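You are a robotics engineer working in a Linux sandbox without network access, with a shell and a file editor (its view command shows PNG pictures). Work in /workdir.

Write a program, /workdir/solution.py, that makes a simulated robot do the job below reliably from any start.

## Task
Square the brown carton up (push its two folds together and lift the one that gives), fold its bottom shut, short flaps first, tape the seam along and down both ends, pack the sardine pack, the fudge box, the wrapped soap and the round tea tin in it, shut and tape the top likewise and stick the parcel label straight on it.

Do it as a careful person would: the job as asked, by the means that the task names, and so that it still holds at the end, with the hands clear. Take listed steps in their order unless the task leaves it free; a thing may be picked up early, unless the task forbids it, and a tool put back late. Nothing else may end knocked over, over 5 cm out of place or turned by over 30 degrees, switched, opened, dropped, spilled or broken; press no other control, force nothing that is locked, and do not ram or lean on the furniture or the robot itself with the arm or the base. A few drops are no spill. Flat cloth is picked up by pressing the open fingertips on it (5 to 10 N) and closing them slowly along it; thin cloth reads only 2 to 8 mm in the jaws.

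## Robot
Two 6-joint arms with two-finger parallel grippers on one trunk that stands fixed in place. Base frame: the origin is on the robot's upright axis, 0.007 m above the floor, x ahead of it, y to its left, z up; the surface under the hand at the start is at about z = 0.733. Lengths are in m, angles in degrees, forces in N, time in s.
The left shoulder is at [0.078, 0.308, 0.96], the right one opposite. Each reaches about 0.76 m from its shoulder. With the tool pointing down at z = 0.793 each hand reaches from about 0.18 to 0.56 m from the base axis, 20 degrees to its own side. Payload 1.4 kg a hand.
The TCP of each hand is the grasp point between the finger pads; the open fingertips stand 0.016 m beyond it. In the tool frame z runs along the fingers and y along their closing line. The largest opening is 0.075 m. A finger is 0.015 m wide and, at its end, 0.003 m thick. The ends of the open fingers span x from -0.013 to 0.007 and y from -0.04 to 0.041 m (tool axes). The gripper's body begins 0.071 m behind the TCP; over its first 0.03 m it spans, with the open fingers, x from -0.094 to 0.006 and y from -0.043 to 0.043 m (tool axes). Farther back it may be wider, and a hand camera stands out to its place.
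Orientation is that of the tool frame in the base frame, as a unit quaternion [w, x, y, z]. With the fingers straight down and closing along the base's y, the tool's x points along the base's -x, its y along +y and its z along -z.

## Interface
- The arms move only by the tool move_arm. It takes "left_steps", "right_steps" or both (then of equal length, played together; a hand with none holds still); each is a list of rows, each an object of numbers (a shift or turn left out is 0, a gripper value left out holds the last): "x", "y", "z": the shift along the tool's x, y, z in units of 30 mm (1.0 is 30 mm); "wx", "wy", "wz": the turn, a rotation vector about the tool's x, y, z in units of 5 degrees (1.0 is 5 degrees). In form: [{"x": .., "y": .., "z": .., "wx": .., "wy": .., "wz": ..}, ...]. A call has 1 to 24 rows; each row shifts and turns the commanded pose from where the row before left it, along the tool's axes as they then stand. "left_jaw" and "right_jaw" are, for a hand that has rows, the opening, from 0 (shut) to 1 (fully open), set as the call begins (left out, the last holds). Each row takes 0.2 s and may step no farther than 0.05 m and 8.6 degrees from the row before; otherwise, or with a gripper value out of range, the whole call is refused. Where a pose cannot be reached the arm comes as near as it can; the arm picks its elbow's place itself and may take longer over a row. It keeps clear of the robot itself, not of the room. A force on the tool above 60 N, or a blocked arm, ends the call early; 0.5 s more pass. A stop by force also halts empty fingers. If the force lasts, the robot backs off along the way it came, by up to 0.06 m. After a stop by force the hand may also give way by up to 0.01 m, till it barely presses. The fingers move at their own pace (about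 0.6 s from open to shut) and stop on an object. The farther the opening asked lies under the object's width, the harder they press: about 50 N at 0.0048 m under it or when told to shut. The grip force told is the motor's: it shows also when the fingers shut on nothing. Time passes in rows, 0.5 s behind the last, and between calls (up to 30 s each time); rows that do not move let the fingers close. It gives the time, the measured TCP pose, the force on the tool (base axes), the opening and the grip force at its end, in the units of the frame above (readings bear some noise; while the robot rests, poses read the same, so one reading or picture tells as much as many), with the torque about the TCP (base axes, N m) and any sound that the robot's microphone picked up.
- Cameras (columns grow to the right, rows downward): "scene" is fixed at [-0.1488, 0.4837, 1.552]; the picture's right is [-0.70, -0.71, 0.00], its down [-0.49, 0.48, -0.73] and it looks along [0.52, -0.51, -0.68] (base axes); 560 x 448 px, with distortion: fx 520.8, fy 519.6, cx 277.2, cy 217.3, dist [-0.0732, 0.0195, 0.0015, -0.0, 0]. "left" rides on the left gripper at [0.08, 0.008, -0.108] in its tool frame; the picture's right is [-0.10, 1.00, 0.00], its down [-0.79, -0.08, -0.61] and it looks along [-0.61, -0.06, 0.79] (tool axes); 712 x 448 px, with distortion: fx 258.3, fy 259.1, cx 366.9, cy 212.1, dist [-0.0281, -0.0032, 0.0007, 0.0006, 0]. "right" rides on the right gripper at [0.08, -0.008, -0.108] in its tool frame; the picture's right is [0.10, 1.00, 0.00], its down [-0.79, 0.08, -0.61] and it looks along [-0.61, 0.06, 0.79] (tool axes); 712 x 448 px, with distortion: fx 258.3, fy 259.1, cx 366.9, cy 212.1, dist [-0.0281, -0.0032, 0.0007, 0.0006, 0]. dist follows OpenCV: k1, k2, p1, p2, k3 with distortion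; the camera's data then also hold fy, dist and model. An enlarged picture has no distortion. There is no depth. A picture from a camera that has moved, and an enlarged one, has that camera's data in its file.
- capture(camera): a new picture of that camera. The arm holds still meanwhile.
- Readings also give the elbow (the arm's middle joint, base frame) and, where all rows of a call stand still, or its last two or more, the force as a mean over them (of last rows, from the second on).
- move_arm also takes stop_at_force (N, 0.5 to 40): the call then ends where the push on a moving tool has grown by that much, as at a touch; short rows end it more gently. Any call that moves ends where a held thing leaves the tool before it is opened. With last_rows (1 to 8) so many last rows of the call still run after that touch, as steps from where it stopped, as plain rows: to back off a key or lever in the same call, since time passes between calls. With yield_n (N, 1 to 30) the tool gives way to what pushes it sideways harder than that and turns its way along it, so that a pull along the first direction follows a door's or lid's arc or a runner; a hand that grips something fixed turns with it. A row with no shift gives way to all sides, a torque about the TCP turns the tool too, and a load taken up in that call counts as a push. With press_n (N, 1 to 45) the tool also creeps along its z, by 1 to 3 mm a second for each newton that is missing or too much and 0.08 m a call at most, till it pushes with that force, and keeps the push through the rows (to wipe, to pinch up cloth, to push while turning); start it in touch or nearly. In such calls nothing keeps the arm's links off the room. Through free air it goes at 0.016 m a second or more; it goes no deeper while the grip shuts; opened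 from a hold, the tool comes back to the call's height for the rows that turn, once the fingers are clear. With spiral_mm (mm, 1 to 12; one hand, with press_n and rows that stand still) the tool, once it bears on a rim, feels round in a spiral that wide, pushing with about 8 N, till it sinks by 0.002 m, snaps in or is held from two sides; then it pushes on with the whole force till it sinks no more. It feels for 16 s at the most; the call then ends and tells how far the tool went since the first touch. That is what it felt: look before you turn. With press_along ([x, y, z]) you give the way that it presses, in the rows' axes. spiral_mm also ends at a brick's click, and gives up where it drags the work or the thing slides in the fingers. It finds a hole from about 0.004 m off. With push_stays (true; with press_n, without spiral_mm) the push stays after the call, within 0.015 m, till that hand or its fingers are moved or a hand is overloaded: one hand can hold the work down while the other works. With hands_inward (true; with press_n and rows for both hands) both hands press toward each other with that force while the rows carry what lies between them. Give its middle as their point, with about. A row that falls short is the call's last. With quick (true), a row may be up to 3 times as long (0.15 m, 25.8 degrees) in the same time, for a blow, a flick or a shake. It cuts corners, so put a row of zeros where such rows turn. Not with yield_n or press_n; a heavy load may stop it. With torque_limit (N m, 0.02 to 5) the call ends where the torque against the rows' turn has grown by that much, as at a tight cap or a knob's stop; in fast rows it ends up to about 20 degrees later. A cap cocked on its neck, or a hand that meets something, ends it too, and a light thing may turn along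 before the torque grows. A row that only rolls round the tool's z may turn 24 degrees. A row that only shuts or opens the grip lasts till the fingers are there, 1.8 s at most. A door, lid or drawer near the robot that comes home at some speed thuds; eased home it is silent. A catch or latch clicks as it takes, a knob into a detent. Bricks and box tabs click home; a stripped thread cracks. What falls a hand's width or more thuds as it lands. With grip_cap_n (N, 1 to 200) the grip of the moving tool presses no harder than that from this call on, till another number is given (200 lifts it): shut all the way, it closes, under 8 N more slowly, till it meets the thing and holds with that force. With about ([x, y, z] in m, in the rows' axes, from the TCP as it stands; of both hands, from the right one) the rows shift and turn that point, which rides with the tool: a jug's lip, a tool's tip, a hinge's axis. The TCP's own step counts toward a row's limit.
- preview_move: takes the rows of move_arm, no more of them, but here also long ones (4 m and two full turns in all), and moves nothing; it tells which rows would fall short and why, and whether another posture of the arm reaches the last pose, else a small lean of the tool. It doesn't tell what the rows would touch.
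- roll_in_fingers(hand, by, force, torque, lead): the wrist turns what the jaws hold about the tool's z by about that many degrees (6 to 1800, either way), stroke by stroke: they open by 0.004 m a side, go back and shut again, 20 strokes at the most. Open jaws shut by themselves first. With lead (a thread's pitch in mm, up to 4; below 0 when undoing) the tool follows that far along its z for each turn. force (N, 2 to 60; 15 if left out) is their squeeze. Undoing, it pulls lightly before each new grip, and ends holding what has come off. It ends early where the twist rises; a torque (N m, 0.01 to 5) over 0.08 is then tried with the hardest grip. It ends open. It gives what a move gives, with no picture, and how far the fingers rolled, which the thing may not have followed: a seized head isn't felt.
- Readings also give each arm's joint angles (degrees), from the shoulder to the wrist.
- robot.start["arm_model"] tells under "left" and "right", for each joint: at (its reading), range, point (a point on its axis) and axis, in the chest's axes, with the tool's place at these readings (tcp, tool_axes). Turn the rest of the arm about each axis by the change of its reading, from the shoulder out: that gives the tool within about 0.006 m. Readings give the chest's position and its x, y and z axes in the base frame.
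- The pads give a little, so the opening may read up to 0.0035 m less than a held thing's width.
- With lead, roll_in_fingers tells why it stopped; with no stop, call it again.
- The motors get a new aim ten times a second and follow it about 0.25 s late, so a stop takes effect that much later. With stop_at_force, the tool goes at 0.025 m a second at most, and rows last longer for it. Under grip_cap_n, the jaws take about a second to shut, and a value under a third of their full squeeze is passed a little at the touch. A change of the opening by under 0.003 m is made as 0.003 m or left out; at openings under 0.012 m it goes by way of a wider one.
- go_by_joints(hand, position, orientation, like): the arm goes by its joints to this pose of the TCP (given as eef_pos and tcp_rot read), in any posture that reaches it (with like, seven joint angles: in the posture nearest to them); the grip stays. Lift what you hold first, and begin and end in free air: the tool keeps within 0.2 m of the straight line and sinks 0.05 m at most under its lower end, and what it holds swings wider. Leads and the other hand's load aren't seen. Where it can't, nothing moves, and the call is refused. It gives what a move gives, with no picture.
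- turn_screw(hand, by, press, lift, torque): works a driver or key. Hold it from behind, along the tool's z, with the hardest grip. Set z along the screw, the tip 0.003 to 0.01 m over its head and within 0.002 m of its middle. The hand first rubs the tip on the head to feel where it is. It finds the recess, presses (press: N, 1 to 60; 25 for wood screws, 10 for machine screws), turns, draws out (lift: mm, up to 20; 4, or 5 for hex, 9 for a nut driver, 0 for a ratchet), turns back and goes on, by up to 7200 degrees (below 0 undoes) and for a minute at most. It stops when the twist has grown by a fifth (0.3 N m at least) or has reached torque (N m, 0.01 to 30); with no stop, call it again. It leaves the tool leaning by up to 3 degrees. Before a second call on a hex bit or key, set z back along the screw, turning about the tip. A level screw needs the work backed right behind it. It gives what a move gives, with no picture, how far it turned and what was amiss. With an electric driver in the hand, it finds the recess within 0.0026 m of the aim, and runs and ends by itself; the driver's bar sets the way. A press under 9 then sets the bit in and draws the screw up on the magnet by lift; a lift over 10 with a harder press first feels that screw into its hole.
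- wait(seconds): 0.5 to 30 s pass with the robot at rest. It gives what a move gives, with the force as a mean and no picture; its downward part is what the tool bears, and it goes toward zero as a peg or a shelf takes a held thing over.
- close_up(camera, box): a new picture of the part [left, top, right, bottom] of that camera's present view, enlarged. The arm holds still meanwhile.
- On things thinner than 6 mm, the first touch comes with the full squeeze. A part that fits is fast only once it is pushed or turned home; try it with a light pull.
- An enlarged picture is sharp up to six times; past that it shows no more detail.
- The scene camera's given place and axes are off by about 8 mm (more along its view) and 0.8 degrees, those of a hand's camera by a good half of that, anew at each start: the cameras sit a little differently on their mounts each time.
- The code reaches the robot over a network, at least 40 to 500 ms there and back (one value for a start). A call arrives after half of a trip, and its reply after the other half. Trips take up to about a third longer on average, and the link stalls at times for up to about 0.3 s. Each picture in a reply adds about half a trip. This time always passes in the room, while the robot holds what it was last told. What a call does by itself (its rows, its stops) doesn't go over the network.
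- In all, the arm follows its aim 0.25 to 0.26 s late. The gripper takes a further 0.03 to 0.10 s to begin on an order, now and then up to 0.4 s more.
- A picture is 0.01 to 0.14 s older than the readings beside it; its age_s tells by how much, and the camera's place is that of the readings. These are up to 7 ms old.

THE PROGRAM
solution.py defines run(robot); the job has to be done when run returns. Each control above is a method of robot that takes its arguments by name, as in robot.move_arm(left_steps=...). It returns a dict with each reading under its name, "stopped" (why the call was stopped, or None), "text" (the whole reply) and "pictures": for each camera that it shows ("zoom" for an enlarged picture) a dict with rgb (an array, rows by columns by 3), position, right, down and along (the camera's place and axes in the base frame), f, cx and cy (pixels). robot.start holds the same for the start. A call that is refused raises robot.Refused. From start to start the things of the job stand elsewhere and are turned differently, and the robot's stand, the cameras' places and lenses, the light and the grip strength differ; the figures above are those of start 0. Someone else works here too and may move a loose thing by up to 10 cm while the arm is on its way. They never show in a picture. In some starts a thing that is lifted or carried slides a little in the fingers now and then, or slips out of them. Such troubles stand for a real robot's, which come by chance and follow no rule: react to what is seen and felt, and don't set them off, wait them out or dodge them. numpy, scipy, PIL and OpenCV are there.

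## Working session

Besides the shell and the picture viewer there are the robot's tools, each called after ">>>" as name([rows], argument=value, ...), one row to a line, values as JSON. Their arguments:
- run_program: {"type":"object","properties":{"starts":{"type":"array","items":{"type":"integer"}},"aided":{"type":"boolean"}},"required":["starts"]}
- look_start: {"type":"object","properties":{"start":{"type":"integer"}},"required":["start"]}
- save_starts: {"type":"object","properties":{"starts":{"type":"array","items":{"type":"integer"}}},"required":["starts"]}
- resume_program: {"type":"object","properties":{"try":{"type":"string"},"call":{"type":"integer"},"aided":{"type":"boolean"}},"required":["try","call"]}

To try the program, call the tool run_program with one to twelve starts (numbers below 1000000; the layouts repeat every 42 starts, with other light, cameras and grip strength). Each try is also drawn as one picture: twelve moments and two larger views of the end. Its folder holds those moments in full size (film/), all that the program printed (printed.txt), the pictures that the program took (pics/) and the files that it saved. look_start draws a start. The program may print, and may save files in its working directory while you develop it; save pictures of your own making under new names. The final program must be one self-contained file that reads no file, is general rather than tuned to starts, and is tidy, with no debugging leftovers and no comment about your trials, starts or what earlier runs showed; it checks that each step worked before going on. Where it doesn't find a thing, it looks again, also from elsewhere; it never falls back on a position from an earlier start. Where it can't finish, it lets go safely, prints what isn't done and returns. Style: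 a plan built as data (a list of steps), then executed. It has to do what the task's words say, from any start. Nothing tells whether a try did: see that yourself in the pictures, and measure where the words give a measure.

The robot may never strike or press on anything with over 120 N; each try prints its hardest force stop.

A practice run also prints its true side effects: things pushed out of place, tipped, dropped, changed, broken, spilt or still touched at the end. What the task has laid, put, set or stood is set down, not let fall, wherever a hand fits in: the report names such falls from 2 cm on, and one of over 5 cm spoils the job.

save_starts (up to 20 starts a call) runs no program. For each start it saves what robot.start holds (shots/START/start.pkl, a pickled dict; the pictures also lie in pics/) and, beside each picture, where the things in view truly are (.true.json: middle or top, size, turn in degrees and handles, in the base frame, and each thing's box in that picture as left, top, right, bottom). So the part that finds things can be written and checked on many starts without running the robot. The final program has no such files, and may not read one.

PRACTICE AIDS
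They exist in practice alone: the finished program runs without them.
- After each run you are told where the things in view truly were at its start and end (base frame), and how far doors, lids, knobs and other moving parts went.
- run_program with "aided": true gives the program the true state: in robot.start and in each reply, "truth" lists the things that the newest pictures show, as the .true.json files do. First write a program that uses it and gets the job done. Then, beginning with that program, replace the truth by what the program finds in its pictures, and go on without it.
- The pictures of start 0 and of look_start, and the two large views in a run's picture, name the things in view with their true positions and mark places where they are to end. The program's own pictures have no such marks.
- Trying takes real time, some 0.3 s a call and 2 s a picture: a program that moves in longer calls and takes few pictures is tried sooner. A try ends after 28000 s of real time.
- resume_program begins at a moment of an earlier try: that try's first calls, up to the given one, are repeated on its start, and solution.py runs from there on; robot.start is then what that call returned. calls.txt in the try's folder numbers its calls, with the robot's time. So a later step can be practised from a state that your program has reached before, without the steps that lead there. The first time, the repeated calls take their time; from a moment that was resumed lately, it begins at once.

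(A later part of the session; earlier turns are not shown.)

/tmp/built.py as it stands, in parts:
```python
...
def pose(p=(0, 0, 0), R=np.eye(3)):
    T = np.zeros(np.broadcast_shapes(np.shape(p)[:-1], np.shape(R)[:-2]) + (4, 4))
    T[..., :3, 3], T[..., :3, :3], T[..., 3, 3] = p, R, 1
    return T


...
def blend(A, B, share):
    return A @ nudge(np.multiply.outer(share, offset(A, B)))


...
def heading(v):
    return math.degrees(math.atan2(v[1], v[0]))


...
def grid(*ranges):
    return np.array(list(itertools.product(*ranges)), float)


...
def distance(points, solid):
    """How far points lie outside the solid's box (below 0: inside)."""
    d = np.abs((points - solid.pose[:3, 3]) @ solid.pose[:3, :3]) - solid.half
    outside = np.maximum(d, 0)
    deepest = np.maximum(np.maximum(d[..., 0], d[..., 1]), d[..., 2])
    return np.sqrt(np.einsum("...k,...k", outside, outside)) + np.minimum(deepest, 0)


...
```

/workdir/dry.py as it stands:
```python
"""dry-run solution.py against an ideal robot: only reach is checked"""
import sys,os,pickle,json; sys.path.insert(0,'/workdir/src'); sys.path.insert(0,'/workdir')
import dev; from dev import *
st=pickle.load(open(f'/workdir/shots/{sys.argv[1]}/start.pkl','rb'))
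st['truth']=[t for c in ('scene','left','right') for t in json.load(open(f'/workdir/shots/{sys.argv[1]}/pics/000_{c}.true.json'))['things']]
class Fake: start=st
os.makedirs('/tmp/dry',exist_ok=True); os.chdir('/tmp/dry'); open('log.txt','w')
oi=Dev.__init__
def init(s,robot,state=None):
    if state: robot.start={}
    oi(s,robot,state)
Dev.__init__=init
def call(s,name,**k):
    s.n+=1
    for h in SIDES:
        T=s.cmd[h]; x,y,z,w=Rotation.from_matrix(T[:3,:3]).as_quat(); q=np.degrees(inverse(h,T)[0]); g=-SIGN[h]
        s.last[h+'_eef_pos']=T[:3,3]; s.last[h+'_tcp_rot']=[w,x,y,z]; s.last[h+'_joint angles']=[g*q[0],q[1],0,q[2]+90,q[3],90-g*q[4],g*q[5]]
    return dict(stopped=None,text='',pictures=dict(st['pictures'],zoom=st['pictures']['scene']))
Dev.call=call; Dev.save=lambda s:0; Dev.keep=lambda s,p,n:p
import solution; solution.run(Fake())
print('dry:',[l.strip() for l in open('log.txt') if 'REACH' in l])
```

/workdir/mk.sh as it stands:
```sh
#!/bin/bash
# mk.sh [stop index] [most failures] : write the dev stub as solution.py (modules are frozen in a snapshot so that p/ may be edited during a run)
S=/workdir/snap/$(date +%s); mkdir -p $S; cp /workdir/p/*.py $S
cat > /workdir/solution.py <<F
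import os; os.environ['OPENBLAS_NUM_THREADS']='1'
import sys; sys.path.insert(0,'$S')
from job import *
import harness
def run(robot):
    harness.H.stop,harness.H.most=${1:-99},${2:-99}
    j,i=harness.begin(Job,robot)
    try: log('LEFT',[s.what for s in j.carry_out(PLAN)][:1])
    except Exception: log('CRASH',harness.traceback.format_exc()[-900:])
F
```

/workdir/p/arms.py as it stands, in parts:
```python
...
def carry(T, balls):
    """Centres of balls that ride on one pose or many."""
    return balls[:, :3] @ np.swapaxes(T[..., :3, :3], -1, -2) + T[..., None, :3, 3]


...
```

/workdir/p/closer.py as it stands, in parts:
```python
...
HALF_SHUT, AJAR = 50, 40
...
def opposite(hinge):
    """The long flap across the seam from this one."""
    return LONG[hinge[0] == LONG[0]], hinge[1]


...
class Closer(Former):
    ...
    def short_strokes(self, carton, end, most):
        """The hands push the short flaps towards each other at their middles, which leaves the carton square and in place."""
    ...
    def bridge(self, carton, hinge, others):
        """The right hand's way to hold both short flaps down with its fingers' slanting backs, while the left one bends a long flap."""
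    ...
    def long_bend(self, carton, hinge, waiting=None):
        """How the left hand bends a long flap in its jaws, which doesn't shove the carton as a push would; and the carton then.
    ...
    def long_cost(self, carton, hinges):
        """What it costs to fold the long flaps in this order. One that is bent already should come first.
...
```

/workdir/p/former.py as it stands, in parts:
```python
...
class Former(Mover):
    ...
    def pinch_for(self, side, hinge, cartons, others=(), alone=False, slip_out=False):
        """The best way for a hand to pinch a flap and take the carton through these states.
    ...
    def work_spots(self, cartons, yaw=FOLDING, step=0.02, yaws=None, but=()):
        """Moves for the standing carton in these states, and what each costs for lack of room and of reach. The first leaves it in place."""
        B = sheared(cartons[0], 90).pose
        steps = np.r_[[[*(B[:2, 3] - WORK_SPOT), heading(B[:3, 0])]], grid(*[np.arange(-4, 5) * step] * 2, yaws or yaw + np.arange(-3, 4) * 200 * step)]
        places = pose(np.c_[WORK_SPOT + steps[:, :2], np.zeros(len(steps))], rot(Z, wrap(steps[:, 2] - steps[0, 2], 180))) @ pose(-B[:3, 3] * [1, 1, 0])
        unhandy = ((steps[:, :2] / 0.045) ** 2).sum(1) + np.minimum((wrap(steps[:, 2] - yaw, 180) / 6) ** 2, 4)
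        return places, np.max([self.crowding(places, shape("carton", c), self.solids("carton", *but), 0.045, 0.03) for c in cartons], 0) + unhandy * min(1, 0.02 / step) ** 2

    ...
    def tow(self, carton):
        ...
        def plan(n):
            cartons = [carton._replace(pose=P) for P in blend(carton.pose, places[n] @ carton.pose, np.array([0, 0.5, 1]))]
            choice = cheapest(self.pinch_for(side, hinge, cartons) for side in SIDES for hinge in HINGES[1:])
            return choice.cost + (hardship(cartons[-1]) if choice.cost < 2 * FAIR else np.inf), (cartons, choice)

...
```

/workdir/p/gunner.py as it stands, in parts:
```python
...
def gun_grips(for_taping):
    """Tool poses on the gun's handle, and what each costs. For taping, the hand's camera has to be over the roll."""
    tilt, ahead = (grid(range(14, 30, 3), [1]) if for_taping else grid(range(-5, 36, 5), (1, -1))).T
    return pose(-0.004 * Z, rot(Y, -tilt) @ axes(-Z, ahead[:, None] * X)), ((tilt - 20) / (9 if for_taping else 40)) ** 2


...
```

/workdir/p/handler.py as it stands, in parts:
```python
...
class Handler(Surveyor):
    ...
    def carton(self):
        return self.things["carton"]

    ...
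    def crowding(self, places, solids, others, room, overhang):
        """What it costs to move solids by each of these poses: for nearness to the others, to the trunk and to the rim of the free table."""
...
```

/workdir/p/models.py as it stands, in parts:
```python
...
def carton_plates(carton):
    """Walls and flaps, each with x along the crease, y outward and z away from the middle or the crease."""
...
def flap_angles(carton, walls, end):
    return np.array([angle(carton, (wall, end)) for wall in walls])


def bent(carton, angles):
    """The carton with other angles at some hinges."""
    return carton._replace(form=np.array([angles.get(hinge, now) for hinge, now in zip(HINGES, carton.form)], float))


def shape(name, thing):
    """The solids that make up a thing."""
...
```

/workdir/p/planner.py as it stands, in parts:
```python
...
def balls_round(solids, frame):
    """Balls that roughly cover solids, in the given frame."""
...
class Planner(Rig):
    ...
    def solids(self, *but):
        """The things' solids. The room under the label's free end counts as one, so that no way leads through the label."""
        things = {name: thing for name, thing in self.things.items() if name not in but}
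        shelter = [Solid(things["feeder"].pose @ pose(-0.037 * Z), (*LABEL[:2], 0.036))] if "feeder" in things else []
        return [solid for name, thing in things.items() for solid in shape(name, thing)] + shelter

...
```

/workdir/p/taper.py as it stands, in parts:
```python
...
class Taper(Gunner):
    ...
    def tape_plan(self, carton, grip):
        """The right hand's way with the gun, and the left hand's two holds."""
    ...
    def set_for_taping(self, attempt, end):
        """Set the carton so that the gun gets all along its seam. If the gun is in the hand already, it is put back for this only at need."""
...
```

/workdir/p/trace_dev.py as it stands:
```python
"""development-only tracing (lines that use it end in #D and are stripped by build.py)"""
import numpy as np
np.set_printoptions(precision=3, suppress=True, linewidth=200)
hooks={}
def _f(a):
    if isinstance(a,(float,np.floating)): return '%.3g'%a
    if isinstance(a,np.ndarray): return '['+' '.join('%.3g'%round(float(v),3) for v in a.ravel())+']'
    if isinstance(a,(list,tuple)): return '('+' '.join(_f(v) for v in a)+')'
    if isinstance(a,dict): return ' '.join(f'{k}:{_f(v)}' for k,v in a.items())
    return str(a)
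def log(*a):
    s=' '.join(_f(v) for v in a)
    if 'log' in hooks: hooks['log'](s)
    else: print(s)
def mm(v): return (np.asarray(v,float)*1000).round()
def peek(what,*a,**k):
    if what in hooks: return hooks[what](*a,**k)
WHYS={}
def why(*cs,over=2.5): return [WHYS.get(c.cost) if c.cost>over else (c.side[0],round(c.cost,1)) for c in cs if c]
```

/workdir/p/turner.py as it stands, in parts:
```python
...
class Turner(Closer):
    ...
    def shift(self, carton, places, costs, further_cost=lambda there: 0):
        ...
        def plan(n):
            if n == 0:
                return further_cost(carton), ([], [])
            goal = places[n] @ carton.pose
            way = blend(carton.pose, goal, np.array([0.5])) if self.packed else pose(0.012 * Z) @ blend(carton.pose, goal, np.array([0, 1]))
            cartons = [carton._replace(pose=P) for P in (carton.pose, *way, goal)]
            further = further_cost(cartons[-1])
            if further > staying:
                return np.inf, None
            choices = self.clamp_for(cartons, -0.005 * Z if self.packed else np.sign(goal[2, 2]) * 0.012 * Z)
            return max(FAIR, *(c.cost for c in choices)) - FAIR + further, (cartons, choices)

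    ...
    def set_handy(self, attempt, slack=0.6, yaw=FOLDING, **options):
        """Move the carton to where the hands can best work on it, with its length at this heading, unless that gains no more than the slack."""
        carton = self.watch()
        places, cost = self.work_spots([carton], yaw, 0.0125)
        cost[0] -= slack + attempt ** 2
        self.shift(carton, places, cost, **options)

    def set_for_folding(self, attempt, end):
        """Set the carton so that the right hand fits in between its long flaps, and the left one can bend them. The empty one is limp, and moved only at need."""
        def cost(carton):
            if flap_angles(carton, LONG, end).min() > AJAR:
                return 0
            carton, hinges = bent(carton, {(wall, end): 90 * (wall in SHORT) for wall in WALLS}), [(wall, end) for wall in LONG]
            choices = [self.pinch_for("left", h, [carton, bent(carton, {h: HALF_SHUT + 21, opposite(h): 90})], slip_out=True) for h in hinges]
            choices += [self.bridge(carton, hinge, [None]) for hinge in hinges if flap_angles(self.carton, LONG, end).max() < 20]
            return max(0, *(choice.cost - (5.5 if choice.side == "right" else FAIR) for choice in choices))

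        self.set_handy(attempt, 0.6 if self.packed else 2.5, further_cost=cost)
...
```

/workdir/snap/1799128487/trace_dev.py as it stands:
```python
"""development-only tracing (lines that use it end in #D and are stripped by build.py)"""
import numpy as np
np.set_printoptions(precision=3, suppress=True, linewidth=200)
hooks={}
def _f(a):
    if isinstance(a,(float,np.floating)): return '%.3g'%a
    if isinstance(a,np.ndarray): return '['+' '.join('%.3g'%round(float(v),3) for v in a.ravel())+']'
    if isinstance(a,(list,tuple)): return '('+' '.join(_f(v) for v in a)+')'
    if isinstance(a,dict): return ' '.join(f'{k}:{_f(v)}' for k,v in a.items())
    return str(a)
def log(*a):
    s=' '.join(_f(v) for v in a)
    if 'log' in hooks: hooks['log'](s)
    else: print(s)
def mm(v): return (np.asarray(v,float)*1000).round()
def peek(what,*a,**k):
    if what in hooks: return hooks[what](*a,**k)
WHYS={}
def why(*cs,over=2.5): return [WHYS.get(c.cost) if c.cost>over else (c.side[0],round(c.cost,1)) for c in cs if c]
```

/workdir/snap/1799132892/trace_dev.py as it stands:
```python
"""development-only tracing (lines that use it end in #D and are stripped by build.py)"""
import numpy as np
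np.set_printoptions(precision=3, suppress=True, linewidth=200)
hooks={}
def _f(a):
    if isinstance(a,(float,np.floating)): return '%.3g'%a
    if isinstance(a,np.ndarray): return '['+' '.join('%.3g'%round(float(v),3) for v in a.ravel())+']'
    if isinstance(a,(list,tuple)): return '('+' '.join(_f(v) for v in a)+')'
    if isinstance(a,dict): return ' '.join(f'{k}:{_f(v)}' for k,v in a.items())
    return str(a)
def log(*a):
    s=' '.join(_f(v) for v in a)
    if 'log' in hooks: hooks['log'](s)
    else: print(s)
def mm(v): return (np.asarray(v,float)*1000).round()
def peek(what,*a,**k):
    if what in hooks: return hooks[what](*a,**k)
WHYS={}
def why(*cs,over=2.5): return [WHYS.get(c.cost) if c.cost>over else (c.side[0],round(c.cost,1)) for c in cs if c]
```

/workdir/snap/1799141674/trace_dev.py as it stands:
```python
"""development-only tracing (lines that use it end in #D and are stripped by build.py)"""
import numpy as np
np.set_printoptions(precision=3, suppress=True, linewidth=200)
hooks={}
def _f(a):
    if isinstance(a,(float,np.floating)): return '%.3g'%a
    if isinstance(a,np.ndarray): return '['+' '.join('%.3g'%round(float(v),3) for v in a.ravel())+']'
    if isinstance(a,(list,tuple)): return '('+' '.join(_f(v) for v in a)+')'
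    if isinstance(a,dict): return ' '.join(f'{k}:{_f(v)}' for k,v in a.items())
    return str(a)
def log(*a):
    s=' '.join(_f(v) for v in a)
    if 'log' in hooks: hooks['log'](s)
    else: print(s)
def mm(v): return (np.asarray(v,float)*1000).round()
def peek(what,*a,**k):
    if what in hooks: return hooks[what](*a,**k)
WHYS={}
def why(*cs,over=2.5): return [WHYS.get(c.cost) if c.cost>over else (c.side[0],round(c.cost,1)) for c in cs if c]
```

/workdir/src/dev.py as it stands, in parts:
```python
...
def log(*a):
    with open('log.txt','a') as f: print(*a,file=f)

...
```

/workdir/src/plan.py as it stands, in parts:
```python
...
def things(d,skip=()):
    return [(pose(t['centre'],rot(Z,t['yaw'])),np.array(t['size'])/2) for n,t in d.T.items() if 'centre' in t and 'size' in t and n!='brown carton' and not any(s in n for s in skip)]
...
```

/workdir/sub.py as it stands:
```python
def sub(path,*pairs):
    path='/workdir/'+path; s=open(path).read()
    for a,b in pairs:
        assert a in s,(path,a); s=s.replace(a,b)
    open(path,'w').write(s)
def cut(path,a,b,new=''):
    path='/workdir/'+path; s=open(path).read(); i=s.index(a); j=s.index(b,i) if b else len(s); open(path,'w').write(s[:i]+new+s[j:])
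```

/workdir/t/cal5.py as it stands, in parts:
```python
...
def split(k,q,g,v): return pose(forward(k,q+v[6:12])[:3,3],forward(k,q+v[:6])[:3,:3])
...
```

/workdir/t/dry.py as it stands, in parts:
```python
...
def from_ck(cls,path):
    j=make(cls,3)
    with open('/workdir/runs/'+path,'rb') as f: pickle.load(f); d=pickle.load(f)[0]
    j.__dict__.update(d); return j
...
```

```bash
cd /workdir; grep -h " shift " runs/133_start*/log.txt | cut -c1-60 | awk '{print $3,$4,$5}' | tr '\n' ';'; echo; cat p/taper.py
```

```text
-1.38 0 -1.38;4.47 7.5 0.386;0.16 0 0.16;2.99 4.77 0.386;-1.76 0 -1.76;3.57 20.3 0;0.138 0 0.0053;0.919 4.3 0;-2.22 0 -2.22;3.92 25 0;-0.53 0 -0.53;-0.145 0 -0.145;3.53 15.9 0;0.171 0 0;-2.29 0 -2.29;3.85 27.5 0.12;-0.109 0 -0.109;1.22 2.97 0.118;-1.67 0 -1.67;3.96 80 1.22;0.319 0 0.319;3.12 12.3 1.25;-1.4 0 -1.4;4.37 23.6 0.0631;-0.188 0 -0.188;0.809 3.67 0.0751;-1.45 0 -1.45;3.54 82.5 0.0792;-0.455 0 -0.455;1.65 0.969 0.0772;-1.98 0 -1.98;2.78 19.3 0;-0.584 0 -0.584;1.18 3.64 0;0.0622 8.02 0;-2.25 0 -2.25;3.95 27.8 0;-0.152 0 -0.152;1.32 2.6 0;4.4 0 4.4;15.1 1.07 15.1;12.9 0 12.9;12.5 0 12.5;12.5 0 12.5;12.8 0 12.8;12.7 0 12.7;12.6 0 12.6;-2.26 0 -2.26;3.72 25.4 0;-0.211 0 -0.211;0.851 0.904 0;
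from gunner import *

# ---------------------------------------------------------------- taping

# The roller's way: along the seam and above it, the gun's backward lean, and the push along the seam and upward.
# It goes lightly round the edges, where a push would make it jump.
END = LENGTH / 2 + CARD / 2 + ROLLER
TAPE_WAY = np.array([(-END - 0.05, -0.03, 12, 0, 0), (-END - 0.004, -0.067, 12, 0, 0), (-END, -0.067, 12, 6.2, 0), (-END, -0.0135, 12, 6.2, 0),
                     (-END, -0.015, 12, 1, 0), (-END + 0.002, 0.015, 14, 0.5, 0), (-0.107, ROLLER + 0.002, 16, 0.5, 0),
                     (-0.107, ROLLER, 16, 0.5, -6), (-0.112, ROLLER, 16, 0, -6), (0.009, ROLLER, 16, 0.7, -6),
                     (0.091, ROLLER, -25, 0.7, -6), (0.113, ROLLER, -30, 0, -6), (0.112, ROLLER, -30, 0, -1), (END + 0.002, 0.012, -40, 0, 0),
                     (END + 0.002, -0.016, -45, 0, 0), (END, -0.015, -45, -5.4, 0), (END, -0.066, -45, -5.4, 0), (END + 0.004, -0.066, -45, 0, 0),
                     (END + 0.045, -0.066, -31, 0, 0)])

# The tape is heard to pay out once for each such length. The roller goes by these, since sounds close together are heard as one.
RIP = 0.02

# The way's stretches: from which row to which, and how often the tape is heard if it sticks all along: one way, and to and fro.
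UP_WALL, OVER_EDGE, FIRST_HALF = (0, 3, 3, 3), (3, 8, 0, 0), (8, 9, 6, 11)
SECOND_HALF, DOWN_WALL, CUT = (9, 11, 5, 9), (11, 16, 3, 3), (16, 18, 0, 0)
HANDOVER = SECOND_HALF[0]

# The left hand holds first on both long flaps, then beside the seam; steeply and with both pads, else it slides or digs in.
# The jaws' opening; and the choices for the far fingertip's place along and across the seam, and the hand's heading, tilt and roll.
FIRST_HOLD = OPEN, grid((0.065, 0.08), [-OPEN / 2], [0], range(0, 37, 4), [180])
SECOND_HOLD = 0.055, grid((0.06, 0.08, 0.1), [-0.074], range(45, 91, 5), range(31, 48, 4), [0])


def gun_poses(S, way):
    return S @ pose(way[:, :1] * X + way[:, 1:2] * Z, rot(Y, -way[:, 2]) @ axes(Y, -Z))


class Taper(Gunner):
    """Tapes a seam with the gun in the right hand, while the left one holds the carton."""

    def taping(self):
        """The errand of taking the gun in a grip that reaches all along the seam."""
        grips, prefer = gun_grips(True)
        stages = [Stage(gun @ GUN_HOLD @ grips @ turn(Y, slid), 0, ()) for gun in gun_poses(seam_frame(self.carton), TAPE_WAY) for slid in (-3, 3)]
        prefer = prefer + np.minimum(2 * self.rate("right", stages, stay=0), DOABLE)
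        return Errand("tape gun", grips, prefer - prefer.min())

    def hold_for(self, S, moments, opening, choices):
        """The left hand's best way to press on the shut carton while the gun passes."""
        along, _, head, tilt, roll = choices.T
        turns, solids = rot(Z, -head) @ rot(Y, 180 + tilt) @ rot(Z, roll), self.solids("carton", "tape gun")
        poses = S @ tip_at(choices[:, :3] * [1, 1, 0] + opening / 2 * np.abs(turns[:, :, 1]) * [-1, 1, 0], turns)
        stages = [Stage(P, opening, solids + gun, other=q) for P, some in ((pose(0.075 * Z) @ poses, moments[:1]), (poses, moments)) for gun, q in some]
        return self.choose("left", stages, ((tilt - 25) / 30) ** 2 + np.maximum(0, tilt - 39) / 5 + 10 * (along - along.min()))

    def tape_plan(self, carton, grip):
        """The right hand's way with the gun, and the left hand's two holds."""
        S, held = seam_frame(carton), balls_round(shape("tape gun", Thing(pose())), grip)
        guns = gun_poses(S, TAPE_WAY)
        way = self.choose("right", [Stage(gun @ grip, 0.022, self.solids("carton", "tape gun"), held=held) for gun in guns], stay=0)
        bulk = [solid._replace(half=np.add(solid.half, 0.012 * bool(solid.colour))) for solid in shape("tape gun", Thing(pose()))]
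        passing = [(moved(gun, bulk), q) for gun, q in zip(guns, self.arms["right"].inverse(way.poses)[0])][HANDOVER:]
        return way, self.hold_for(S, passing[:1], *FIRST_HOLD), self.hold_for(S, passing, *SECOND_HOLD)

    def set_for_taping(self, attempt, end):
        """Set the carton so that the gun gets all along its seam. If the gun is in the hand already, it is put back for this only at need."""
        def cost(carton, grip=GUN_HOLD @ gun_grips(True)[0][2]):
            return max(0, np.dot([choice.cost for choice in self.tape_plan(carton, grip)], [3, 1, 1]) - 3.5)

        if self.load["right"].name:
            folded = flap_angles(self.watch(free=["left"]), LONG, end).min() > AJAR - 5
            if folded and cost(self.carton, inv(self.load["right"].thing.pose)) < 2 * FAIR:
                return
            self.return_gun(0)
            if not folded:
                raise Failed("a long flap has risen")
        elif self.gun_amiss()[0] > 0.1 and attempt < 2:
            self.return_gun(0)
        self.set_handy(attempt, yaw=TAPING, further_cost=cost)

    def roll(self, S, way):
        """Run the roller through these rows of its way. Where it presses, it follows the card as that yields, and is held back if it runs ahead.

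        It inches up to the seam's ends, so as not to shoot over them."""
        grip, plane = inv(self.load["right"].thing.pose), S[:3, :3:2]
        for start, goal in zip(way, way[1:]):
            for step in np.linspace(start, goal, max(1, round(np.linalg.norm((goal - start)[:2]) / RIP + 0.2)) + 1)[1:]:
                gun, push, inward = gun_poses(S, step[None])[0], plane @ step[3:], plane @ np.sign(np.trunc(step[3:] / 3))
                sunk = np.clip((self.point("right") - gun[:3, 3]) @ inward, -0.006, 0.014) if self.push["right"] @ inward > 3 else 0.006
                onward = plane @ np.sign(np.trunc((goal - start)[:2] / 0.01)) * inward.any()
                gun = pose(sunk * inward + 0.8 * min(0, self.lag("right") @ onward) * onward) @ gun
                heard = len(self.sounds)  #D
                tries, share = (5, 0.35) if inward[2] < -0.5 and abs(step[0]) > 0.11 else (2, 1.0)
                self.creep({"right": gun @ grip}, 0.004, tries, 4, {"right": unit(push)}, share, speed=0.04, push={"right": push})
                log("     roll", mm(step[:2]), mm(apply(inv(S), self.point("right"))), (self.effort("right") @ S[:3, :3]).round(), self.sounds[heard:].replace("heard: ", ""))  #D
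                if self.opening("right") < 0.012:
                    raise Failed("the tape gun slipped out of the jaws")
                if inward.any() and np.linalg.norm(self.lag("right") @ S[:3, :3] / [0.032, 0.02, 0.032]) > 1:
                    raise Failed("the tape gun's roller left its way")

    def lay_tape(self, S, *stretches):
        """Roll along stretches, and to and fro over each, farther and more firmly, if too little tape paid out. Gives whether it stuck all along."""
        stuck = True
        for first, last, once, twice in stretches:
            way = TAPE_WAY[first:last + 1]
            self.roll(S, way)
            log("   rips", self.sounds.count("rip"), "of", once)  #D
            firm, lacking = way[np.abs(way[:, 3:] - way[-1, 3:]).max(1) < 1] * [1, 1, 1, 1.25, 1.4], self.sounds.count("rip") < once
            on_wall = np.abs(firm[:, 3:4]) > 1
            for _ in range(2):
                if lacking:
                    firm, self.sounds = firm + np.where(on_wall, [0, 0.003, 0, 0, 0], firm * [0.025, 0, 0, 0, 0]), ""
                    self.roll(S, [*(np.where(on_wall, 1, [1, 1, 1, -1, 1]) * firm)[::-1], *firm])
                    log("   again", self.sounds.count("rip"))  #D
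                    lacking = self.sounds.count("rip") < twice
            stuck, self.sounds = stuck and not lacking, ""
        return stuck

    def tape(self, attempt, end):
        """Press the long flaps shut, and lay tape up one end of the carton, along the seam and down the other end."""
        self.shut.discard(end)
        if not self.load["right"].name:
            self.take_gun(self.taping())
        for _ in range(2):
            way, first, second = self.tape_plan(self.watch(free=["left"]), inv(self.load["right"].thing.pose))
            log("   tape", why(way, first, second))  #D
            self.come_to([way, first], (None, OPEN))
            self.check_held("right")
        self.move({"left": pose(0.035 * Z) @ first.poses[1]}, 0.05)
        self.creep({"left": first.poses[1]}, 0.005, 2, loose={"left": Z}, speed=GENTLY, push={"left": -20 * Z})
        carton = self.watch(bent(self.carton, {(wall, end): 90 for wall in WALLS}), free=())
        if flap_angles(carton, LONG, end).min() < 78 - 3 * attempt:
            raise Failed("the long flaps did not go down")
        S, self.things["carton"] = seam_frame(carton), bent(carton, {(wall, end): 90 for wall in WALLS})
        self.shut.add(end)
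        self.load["right"] = self.load["right"]._replace(point=self.load["right"].thing.pose[:3, 3])
        self.sounds = ""
        stuck = self.lay_tape(S, UP_WALL, OVER_EDGE, FIRST_HALF)
        self.ease(*SIDES, right=-6 * Z)
        self.move({"left": first.poses[0]}, 0.05)
        second = self.tape_plan(self.watch(free=()), inv(self.load["right"].thing.pose))[2]
        log("   second", why(second))  #D
        self.come_to([second], SECOND_HOLD[:1], 2 * DOABLE)
        self.move({"left": pose(0.03 * Z) @ second.poses[1]})
        self.creep({"left": second.poses[1]}, 0.004, 2, loose={"left": Z}, speed=0.035)
        self.move({"left": second.poses[1]}, rest=3, push={"left": (0.7 * len(self.packed) - 20) * Z})
        S = seam_frame(self.watch(free=()))
        stuck &= self.lay_tape(S, SECOND_HALF, DOWN_WALL, CUT)
        self.load["right"] = self.load["right"]._replace(point=TIP)
        self.lift_off("left")
        log("   lifted off", mm(self.lag("left")), self.effort("left").round())  #D
        self.lookout("left", S[:3, 3], 0.5, 0.45)
        if not stuck:
            raise Failed("the tape did not stick all along")
```

```bash
cd /workdir; cat > e1.py <<'E'
from sub import *
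sub('p/former.py',
("if choice.cost < 2 * FAIR else np.inf), (cartons, choice)","if choice.cost < DOABLE else np.inf), (cartons, choice)"))
sub('p/turner.py',
("""            way = blend(carton.pose, goal, np.array([0.5])) if self.packed else pose(0.012 * Z) @ blend(carton.pose, goal, np.array([0, 1]))
            cartons = [carton._replace(pose=P) for P in (carton.pose, *way, goal)]
            further = further_cost(cartons[-1])
""","""            way = blend(carton.pose, goal, np.linspace(0, 1, 3 + int(gap(carton.pose, goal)[0] / 0.06)))[1:-1]
            cartons = [carton._replace(pose=P) for P in (carton.pose, *(way if self.packed else pose(0.012 * Z) @ [carton.pose, *way[1:], goal]), goal)]
            further = further_cost(cartons[-1]) + self.crowding(way @ inv(carton.pose), shape("carton", carton), self.solids("carton"), 0.015, 0.06).max()
"""),
("""        places, cost = self.work_spots([carton], yaw, 0.0125)
        cost[0]""","""        places, cost = self.work_spots([carton], yaw, 0.0125)
        if cost[1:].min() > 2 * FAIR:
            places, cost = self.work_spots([carton], yaw, 0.045)
        cost[0]"""))
E
PYTHONPATH=. python3 e1.py; cd t; cat > s7.py <<'E'
from dry import *
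from job import *
import time,trace_dev
trace_dev.hooks['log']=lambda s:print(s[:400]) if 'shift' in s else None
def st(j): return mm(j.carton.pose[:2,3]),round(heading(j.carton.pose[:3,0]))
j=from_ck(Job,'133_start234/ck1103.pkl'); t=time.time(); print(st(j)); j.set_for_folding(0,'top'); print('set',time.time()-t,st(j))
print('short',why(*j.short_strokes(bent(j.carton,{(w,'top'):33 for w in SHORT}),'top',116)[2]))
c=bent(j.carton,{(w,'top'):67 for w in SHORT})
for walls in (LONG,LONG[::-1]): print(walls,j.long_cost(c,[(w,'top') for w in walls]),why(*j.long_bend(c,(walls[0],'top'))[0]))
j.things['carton']=bent(c,{(w,'top'):50 for w in LONG}); t=time.time(); j.set_for_taping(0,'top'); print('set tape',time.time()-t,st(j))
j=from_ck(Job,'133_start234/ck0511.pkl'); t=time.time(); print(st(j)); j.set_for_folding(0,'bottom'); print('set',time.time()-t,st(j))
j=from_ck(Job,'133_start234/ck0637.pkl'); t=time.time(); print(st(j)); j.set_for_taping(0,'bottom'); print('set',time.time()-t,st(j))
E
OPENBLAS_NUM_THREADS=1 python3 s7.py
```

```text
(array([ 350., -263.]), 117)
   shift 9.42 1.59 1.94 ((l 0.2) (r 0.5)) [320 -199] 89 0
set 1.0149223804473877 (array([ 320., -199.]), 89)
short [('l', np.float64(0.1)), ('r', np.float64(0.2))]
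('back', 'front') 13.607729269847784 [('left', np.float64(3.27), 'margin', 7, 'lack', array([0. , 0. , 0. , 0. , 0.5, 0. ]), 'q', array([-58.,   0.,  44., -21., -30.,  14.])), ('right', np.float64(3.47), 'margin', 16, 'lack', array([0. , 0.9, 0. , 0.9]), 'q', array([-0.,  2., 39., 34., 44., 96.]))]
('front', 'back') 15.392370538537467 [('left', np.float64(9.25), 'margin', 17, 'lack', array([0. , 0. , 0.3, 0.9, 1.5, 0.7]), 'q', array([-44.,  41., -34.,  55., -28.,  39.])), ('right', np.float64(3.15), 'margin', 23, 'lack', array([0. , 0.8, 0.8, 0.8]), 'q', array([ 0.,  5., 35., 65., 43., 64.]))]
   shift 1.34 110 1.34 ((l 0) (r 0.1)) [320 -244] 110 5.27
set tape 7.704746961593628 (array([ 320., -244.]), 110)
(array([ 336., -253.]), 116)
   shift 1.17 0.574 1.17
set 0.2820711135864258 (array([ 336., -253.]), 116)
(array([ 333., -233.]), 118)
   shift 10 1.08 1.89 ((l 0) (r 0.3)) [320 -246] 110 6.79
set 3.6841585636138916 (array([ 320., -246.]), 110)
```

```bash
cd /workdir/t; cat > s8.py <<'E'
from dry import *
from job import *
import time,trace_dev
j=from_ck(Job,'133_start234/ck1103.pkl'); c0=j.carton
B=c0.pose
steps=grid(np.arange(.30,.46,.02),np.arange(-.32,.05,.03),range(80,141,10))
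places=pose(steps*[1,1,0],rot(Z,steps[:,2]-heading(B[:3,0])))@pose(-B[:3,3]*[1,1,0])
balls=balls_round(shape('carton',c0),pose()); cen=carry(places,balls)
near=np.min([(distance(cen, s) - balls[:, 3]).min(-1) for s in j.solids('carton') + TRUNK[:1]], 0)
cr=j.crowding(places,shape('carton',c0),j.solids('carton'),0.02,0.03)
ok=np.flatnonzero(cr<2.5); print(len(ok))
out=[]; t=time.time()
for n in ok:
    c=bent(c0._replace(pose=places[n]@c0.pose),{(w,'top'):67*(w in SHORT) for w in WALLS})
    if steps[n,2]<100 and steps[n,0]>.35: continue
    far=min(LONG,key=lambda w:-carton_plates(c)[w].pose[0,1]); 
    lc=j.long_cost(c,[(far,'top'),opposite((far,'top'))])
    tp=[x.cost for x in j.tape_plan(c,GUN_HOLD @ gun_grips(True)[0][2])] if steps[n,2]>=100 else [99]
    out.append((lc,np.dot(tp,[3,1,1][:len(tp)])-3.5,mm(steps[n,:2]),steps[n,2],round(cr[n],1),mm(near[n]),np.round(tp,1)))
print(time.time()-t,len(out))
for k in (0,1):
  for o in sorted(out,key=lambda o:o[k])[:18]: print(round(o[0],1),round(o[1],1),*o[2:])
  print()
for r,k in (('213',0),('217',0),('219',0),('223',0)):
    import glob,re
    n=[l.split()[0] for l in open(f'../runs/133_start{r}/log.txt') if 'STEP 20' in l][0]
    j=from_ck(Job,f'133_start{r}/ck{int(n):04d}.pkl'); c=j.carton
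    print(r,mm(c.pose[:2,3]),[round(j.long_cost(c,[(w,'top') for w in walls]),1) for walls in (LONG,LONG[::-1])])
E
OPENBLAS_NUM_THREADS=1 timeout 560 python3 s8.py
```

```text
149
43.90013527870178 138
6.9 293.5 [ 320. -320.] 80.0 0.1 17.0 [99]
7.0 293.5 [ 300. -320.] 80.0 0.0 21.0 [99]
7.1 293.5 [ 340. -290.] 90.0 0.5 14.0 [99]
7.1 293.5 [ 340. -320.] 90.0 0.4 15.0 [99]
7.5 293.5 [ 320. -290.] 80.0 0.0 23.0 [99]
7.7 293.5 [ 300. -290.] 80.0 0.0 21.0 [99]
8.0 293.5 [ 340. -260.] 80.0 1.3 11.0 [99]
8.4 293.5 [ 320. -320.] 90.0 0.0 34.0 [99]
8.4 293.5 [ 320. -260.] 80.0 0.0 27.0 [99]
8.6 293.5 [ 320. -290.] 90.0 0.0 34.0 [99]
8.6 159.7 [ 360. -320.] 100.0 1.0 12.0 [  0.4  16.7 145.4]
9.2 76.7 [ 360. -290.] 100.0 2.1 8.0 [ 0.4  0.9 78.1]
9.3 90.6 [ 340. -320.] 100.0 0.0 30.0 [ 1.5  1.9 87.8]
9.7 9.4 [ 360. -290.] 110.0 0.5 14.0 [1.4 0.5 8.3]
9.9 293.5 [ 300. -290.] 90.0 0.0 40.0 [99]
9.9 293.5 [ 340. -260.] 90.0 0.5 14.0 [99]
9.9 293.5 [ 300. -320.] 90.0 0.0 40.0 [99]
9.9 48.1 [ 320. -320.] 100.0 0.0 42.0 [ 1.6  1.2 45.6]

20.6 2.2 [ 340. -260.] 120.0 1.1 11.0 [1.4 0.2 1.4]
24.4 3.0 [ 340. -290.] 120.0 0.0 28.0 [1.4 0.4 2. ]
18.5 4.3 [ 360. -290.] 120.0 2.1 8.0 [1.5 0.5 2.7]
17.1 4.8 [ 300. -260.] 110.0 2.2 8.0 [1.6 0.1 3.2]
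14.2 5.4 [ 320. -230.] 110.0 0.0 28.0 [1.5 0.1 4.3]
14.1 5.7 [ 320. -260.] 110.0 0.0 28.0 [1.5 0.1 4.4]
16.9 6.4 [ 300. -230.] 110.0 2.2 8.0 [2.2 0.1 3.3]
20.2 6.7 [ 300. -290.] 110.0 2.2 8.0 [2.2 0.2 3.4]
16.0 7.1 [ 320. -290.] 110.0 0.0 28.0 [1.5 0.3 5.7]
10.5 8.1 [ 340. -230.] 110.0 0.7 13.0 [1.4 0.1 7.3]
10.4 8.4 [ 340. -260.] 110.0 0.0 21.0 [1.4 0.2 7.4]
10.5 8.9 [ 340. -290.] 110.0 0.0 29.0 [1.4 0.4 7.8]
9.7 9.4 [ 360. -290.] 110.0 0.5 14.0 [1.4 0.5 8.3]
19.2 9.7 [ 320. -320.] 110.0 0.0 28.0 [2.5 0.9 4.8]
23.7 11.2 [ 320. -260.] 120.0 0.1 17.0 [4.5 0.2 1. ]
19.5 11.6 [ 320. -230.] 120.0 0.4 15.0 [4.7 0.1 0.8]
33.0 12.2 [ 320. -290.] 120.0 0.1 17.0 [4.4 0.4 2. ]
14.1 12.6 [ 320. -200.] 110.0 0.0 20.0 [3.8 0.1 4.7]

213 [ 388. -223.] [np.float64(12.7), np.float64(10.4)]
217 [ 411. -199.] [np.float64(12.6), np.float64(10.2)]
219 [ 408. -194.] [np.float64(12.8), np.float64(10.2)]
223 [ 409. -202.] [np.float64(12.3), np.float64(10.0)]
```

```bash
cd /workdir; cat > e1.py <<'E'
from sub import *
sub('p/turner.py',
("yaw, 0.045)","yaw, 0.025)"),
("""            choices = [self.pinch_for("left", h, [carton, bent(carton, {h: HALF_SHUT + 21, opposite(h): 90})], slip_out=True) for h in hinges]
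            choices += [self.bridge(carton, hinge, [None]) for hinge in hinges if flap_angles(self.carton, LONG, end).max() < 20]
            return max(0, *(choice.cost - (5.5 if choice.side == "right" else FAIR) for choice in choices))
""","""            bridges = [self.bridge(carton, hinge, [None]).cost - 5.5 for hinge in hinges if flap_angles(self.carton, LONG, end).max() < 20]
            return max(0, min(self.long_cost(carton, order) for order in (hinges, hinges[::-1])) - 11, *bridges)
"""))
E
PYTHONPATH=. python3 e1.py; cd t; OPENBLAS_NUM_THREADS=1 python3 s7.py; cat > s9.py <<'E'
from dry import *
from job import *
import time,trace_dev
trace_dev.hooks['log']=lambda s:print(s[:200]) if 'shift' in s else None
for r in (213,217,219,220,221,223,226,230,232,241):
  for step,end in ((6,'bottom'),(17,'top')):
    n=[l.split()[0] for l in open(f'../runs/133_start{r}/log.txt') if f'STEP {step} ' in l][0]
    j=from_ck(Job,f'133_start{r}/ck{int(n):04d}.pkl'); c=bent(j.carton,{(w,end):90*(w in SHORT) for w in WALLS})
    print(r,end,mm(c.pose[:2,3]),[round(float(j.long_cost(c,[(w,end) for w in walls])),1) for walls in (LONG,LONG[::-1])],end=' '); j.set_for_folding(0,end)
E
OPENBLAS_NUM_THREADS=1 python3 s9.py
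```

```text
(array([ 350., -263.]), 117)
   shift 11.1 2.38 4.57 ((l 0.1) (r 0.2)) [334 -274] 111 0.49
set 4.473968982696533 (array([ 334., -274.]), 111)
short [('l', np.float64(0.2)), ('r', np.float64(0.4))]
('back', 'front') 20.032300811460228 [('left', np.float64(7.11), 'margin', 29, 'lack', array([0.1, 0.5, 0.5, 0.7, 1.2, 0. ]), 'q', array([-77.,  21.,  11.,  -1.,   7.,  -3.])), ('right', np.float64(3.75), 'margin', 25, 'lack', array([0. , 0.9, 0. , 0.9]), 'q', array([-12.,  17.,  20.,  63.,  45.,  60.]))]
('front', 'back') 11.066354704492774 [('left', np.float64(5.79), 'margin', 20, 'lack', array([0. , 0. , 0. , 0.5, 1. , 1.1]), 'q', array([-52.,  24.,   7.,   1., -15.,   9.])), ('r', np.float64(2.4))]
   shift 6.26 7.81 5.87 ((l 0.1) (r 0.2)) [334 -249] 118 1.84
set tape 3.4177191257476807 (array([ 334., -249.]), 118)
(array([ 336., -253.]), 116)
   shift 2.99 0 2.99
set 1.5318257808685303 (array([ 336., -253.]), 116)
(array([ 333., -233.]), 118)
   shift 12.8 1.08 5.78 ((l 0) (r 0.3)) [335 -251] 118 0.179
set 1.9970626831054688 (array([ 335., -251.]), 118)
213 bottom [ 369. -224.] [8.5, 12.6]    shift -1.38 0 -1.38
213 top [ 389. -224.] [13.2, 10.5]    shift 0.147 0 0.147
217 bottom [ 400. -234.] [8.8, 12.6]    shift -1.75 0 -1.75
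217 top [ 411. -212.] [13.0, 9.6]    shift 0.368 0 0.0046 ((l 0.1) (r 0.4)) [409 -199] 116 0
219 bottom [ 406. -174.] [7.1, 11.6]    shift -2.21 0 -2.21
219 top [ 413. -202.] [12.8, 10.0]    shift -0.545 0 -0.545
220 bottom [ 408. -180.] [7.7, 12.3]    shift -2.29 0 -2.29
220 top [ 412. -205.] [12.7, 9.1]    shift -0.21 0 -0.21
221 bottom [ 429. -189.] [7.8, 12.2]    shift -1.68 0 -1.68
221 top [ 449. -199.] [12.6, 9.9]    shift 0.335 0 0.335
223 bottom [ 383. -192.] [7.6, 11.9]    shift -1.4 0 -1.4
223 top [ 411. -200.] [13.2, 10.0]    shift -0.266 0 -0.266
226 bottom [ 421. -203.] [6.9, 12.1]    shift -1.45 0 -1.45
226 top [ 412. -192.] [13.3, 8.9]    shift -0.414 0 -0.414
230 bottom [ 406. -168.] [8.1, 12.0]    shift -1.98 0 -1.98
230 top [ 417. -203.] [12.6, 8.1]    shift -0.501 0 -0.501
232 bottom [ 407. -176.] [7.7, 11.8]    shift -2.25 0 -2.25
232 top [ 407. -206.] [12.6, 8.3]    shift -0.114 0 -0.114
241 bottom [ 414. -178.] [7.9, 11.9]    shift -2.26 0 -2.26
241 top [ 410. -207.] [12.7, 10.1]    shift -0.23 0 -0.23
```

```bash
cd /workdir/t; OPENBLAS_NUM_THREADS=1 timeout 560 python3 smoke.py 2>&1 | tail -32 | cut -c1-170; cd ..; ./mk.sh 99 8
```

```text
clear_fold ok; lay_handy ok; open_up: the left hand lacks reach or room; square ok; crease_short ok; set_for_folding ok; fold_short ok; fold_long ok; set_for_taping ok; t
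 pack CRASH ['pack:96', 'look_inside:27'] 'NoneType' object is not subscriptable
; take_label: the jaws shut on something thicker than the label; 
 lay_label CRASH ['lay_label:91', 'label_way:16'] 'NoneType' object has no attribute 'pose'
; 
 press_label CRASH ['press_label:124', 'refit:106', 'fit:167'] object of type 'NoneType' has no len()
; the jaws missed the tape gun; the jaws missed the tape gun; the jaws missed the tape gun; haul ok
```

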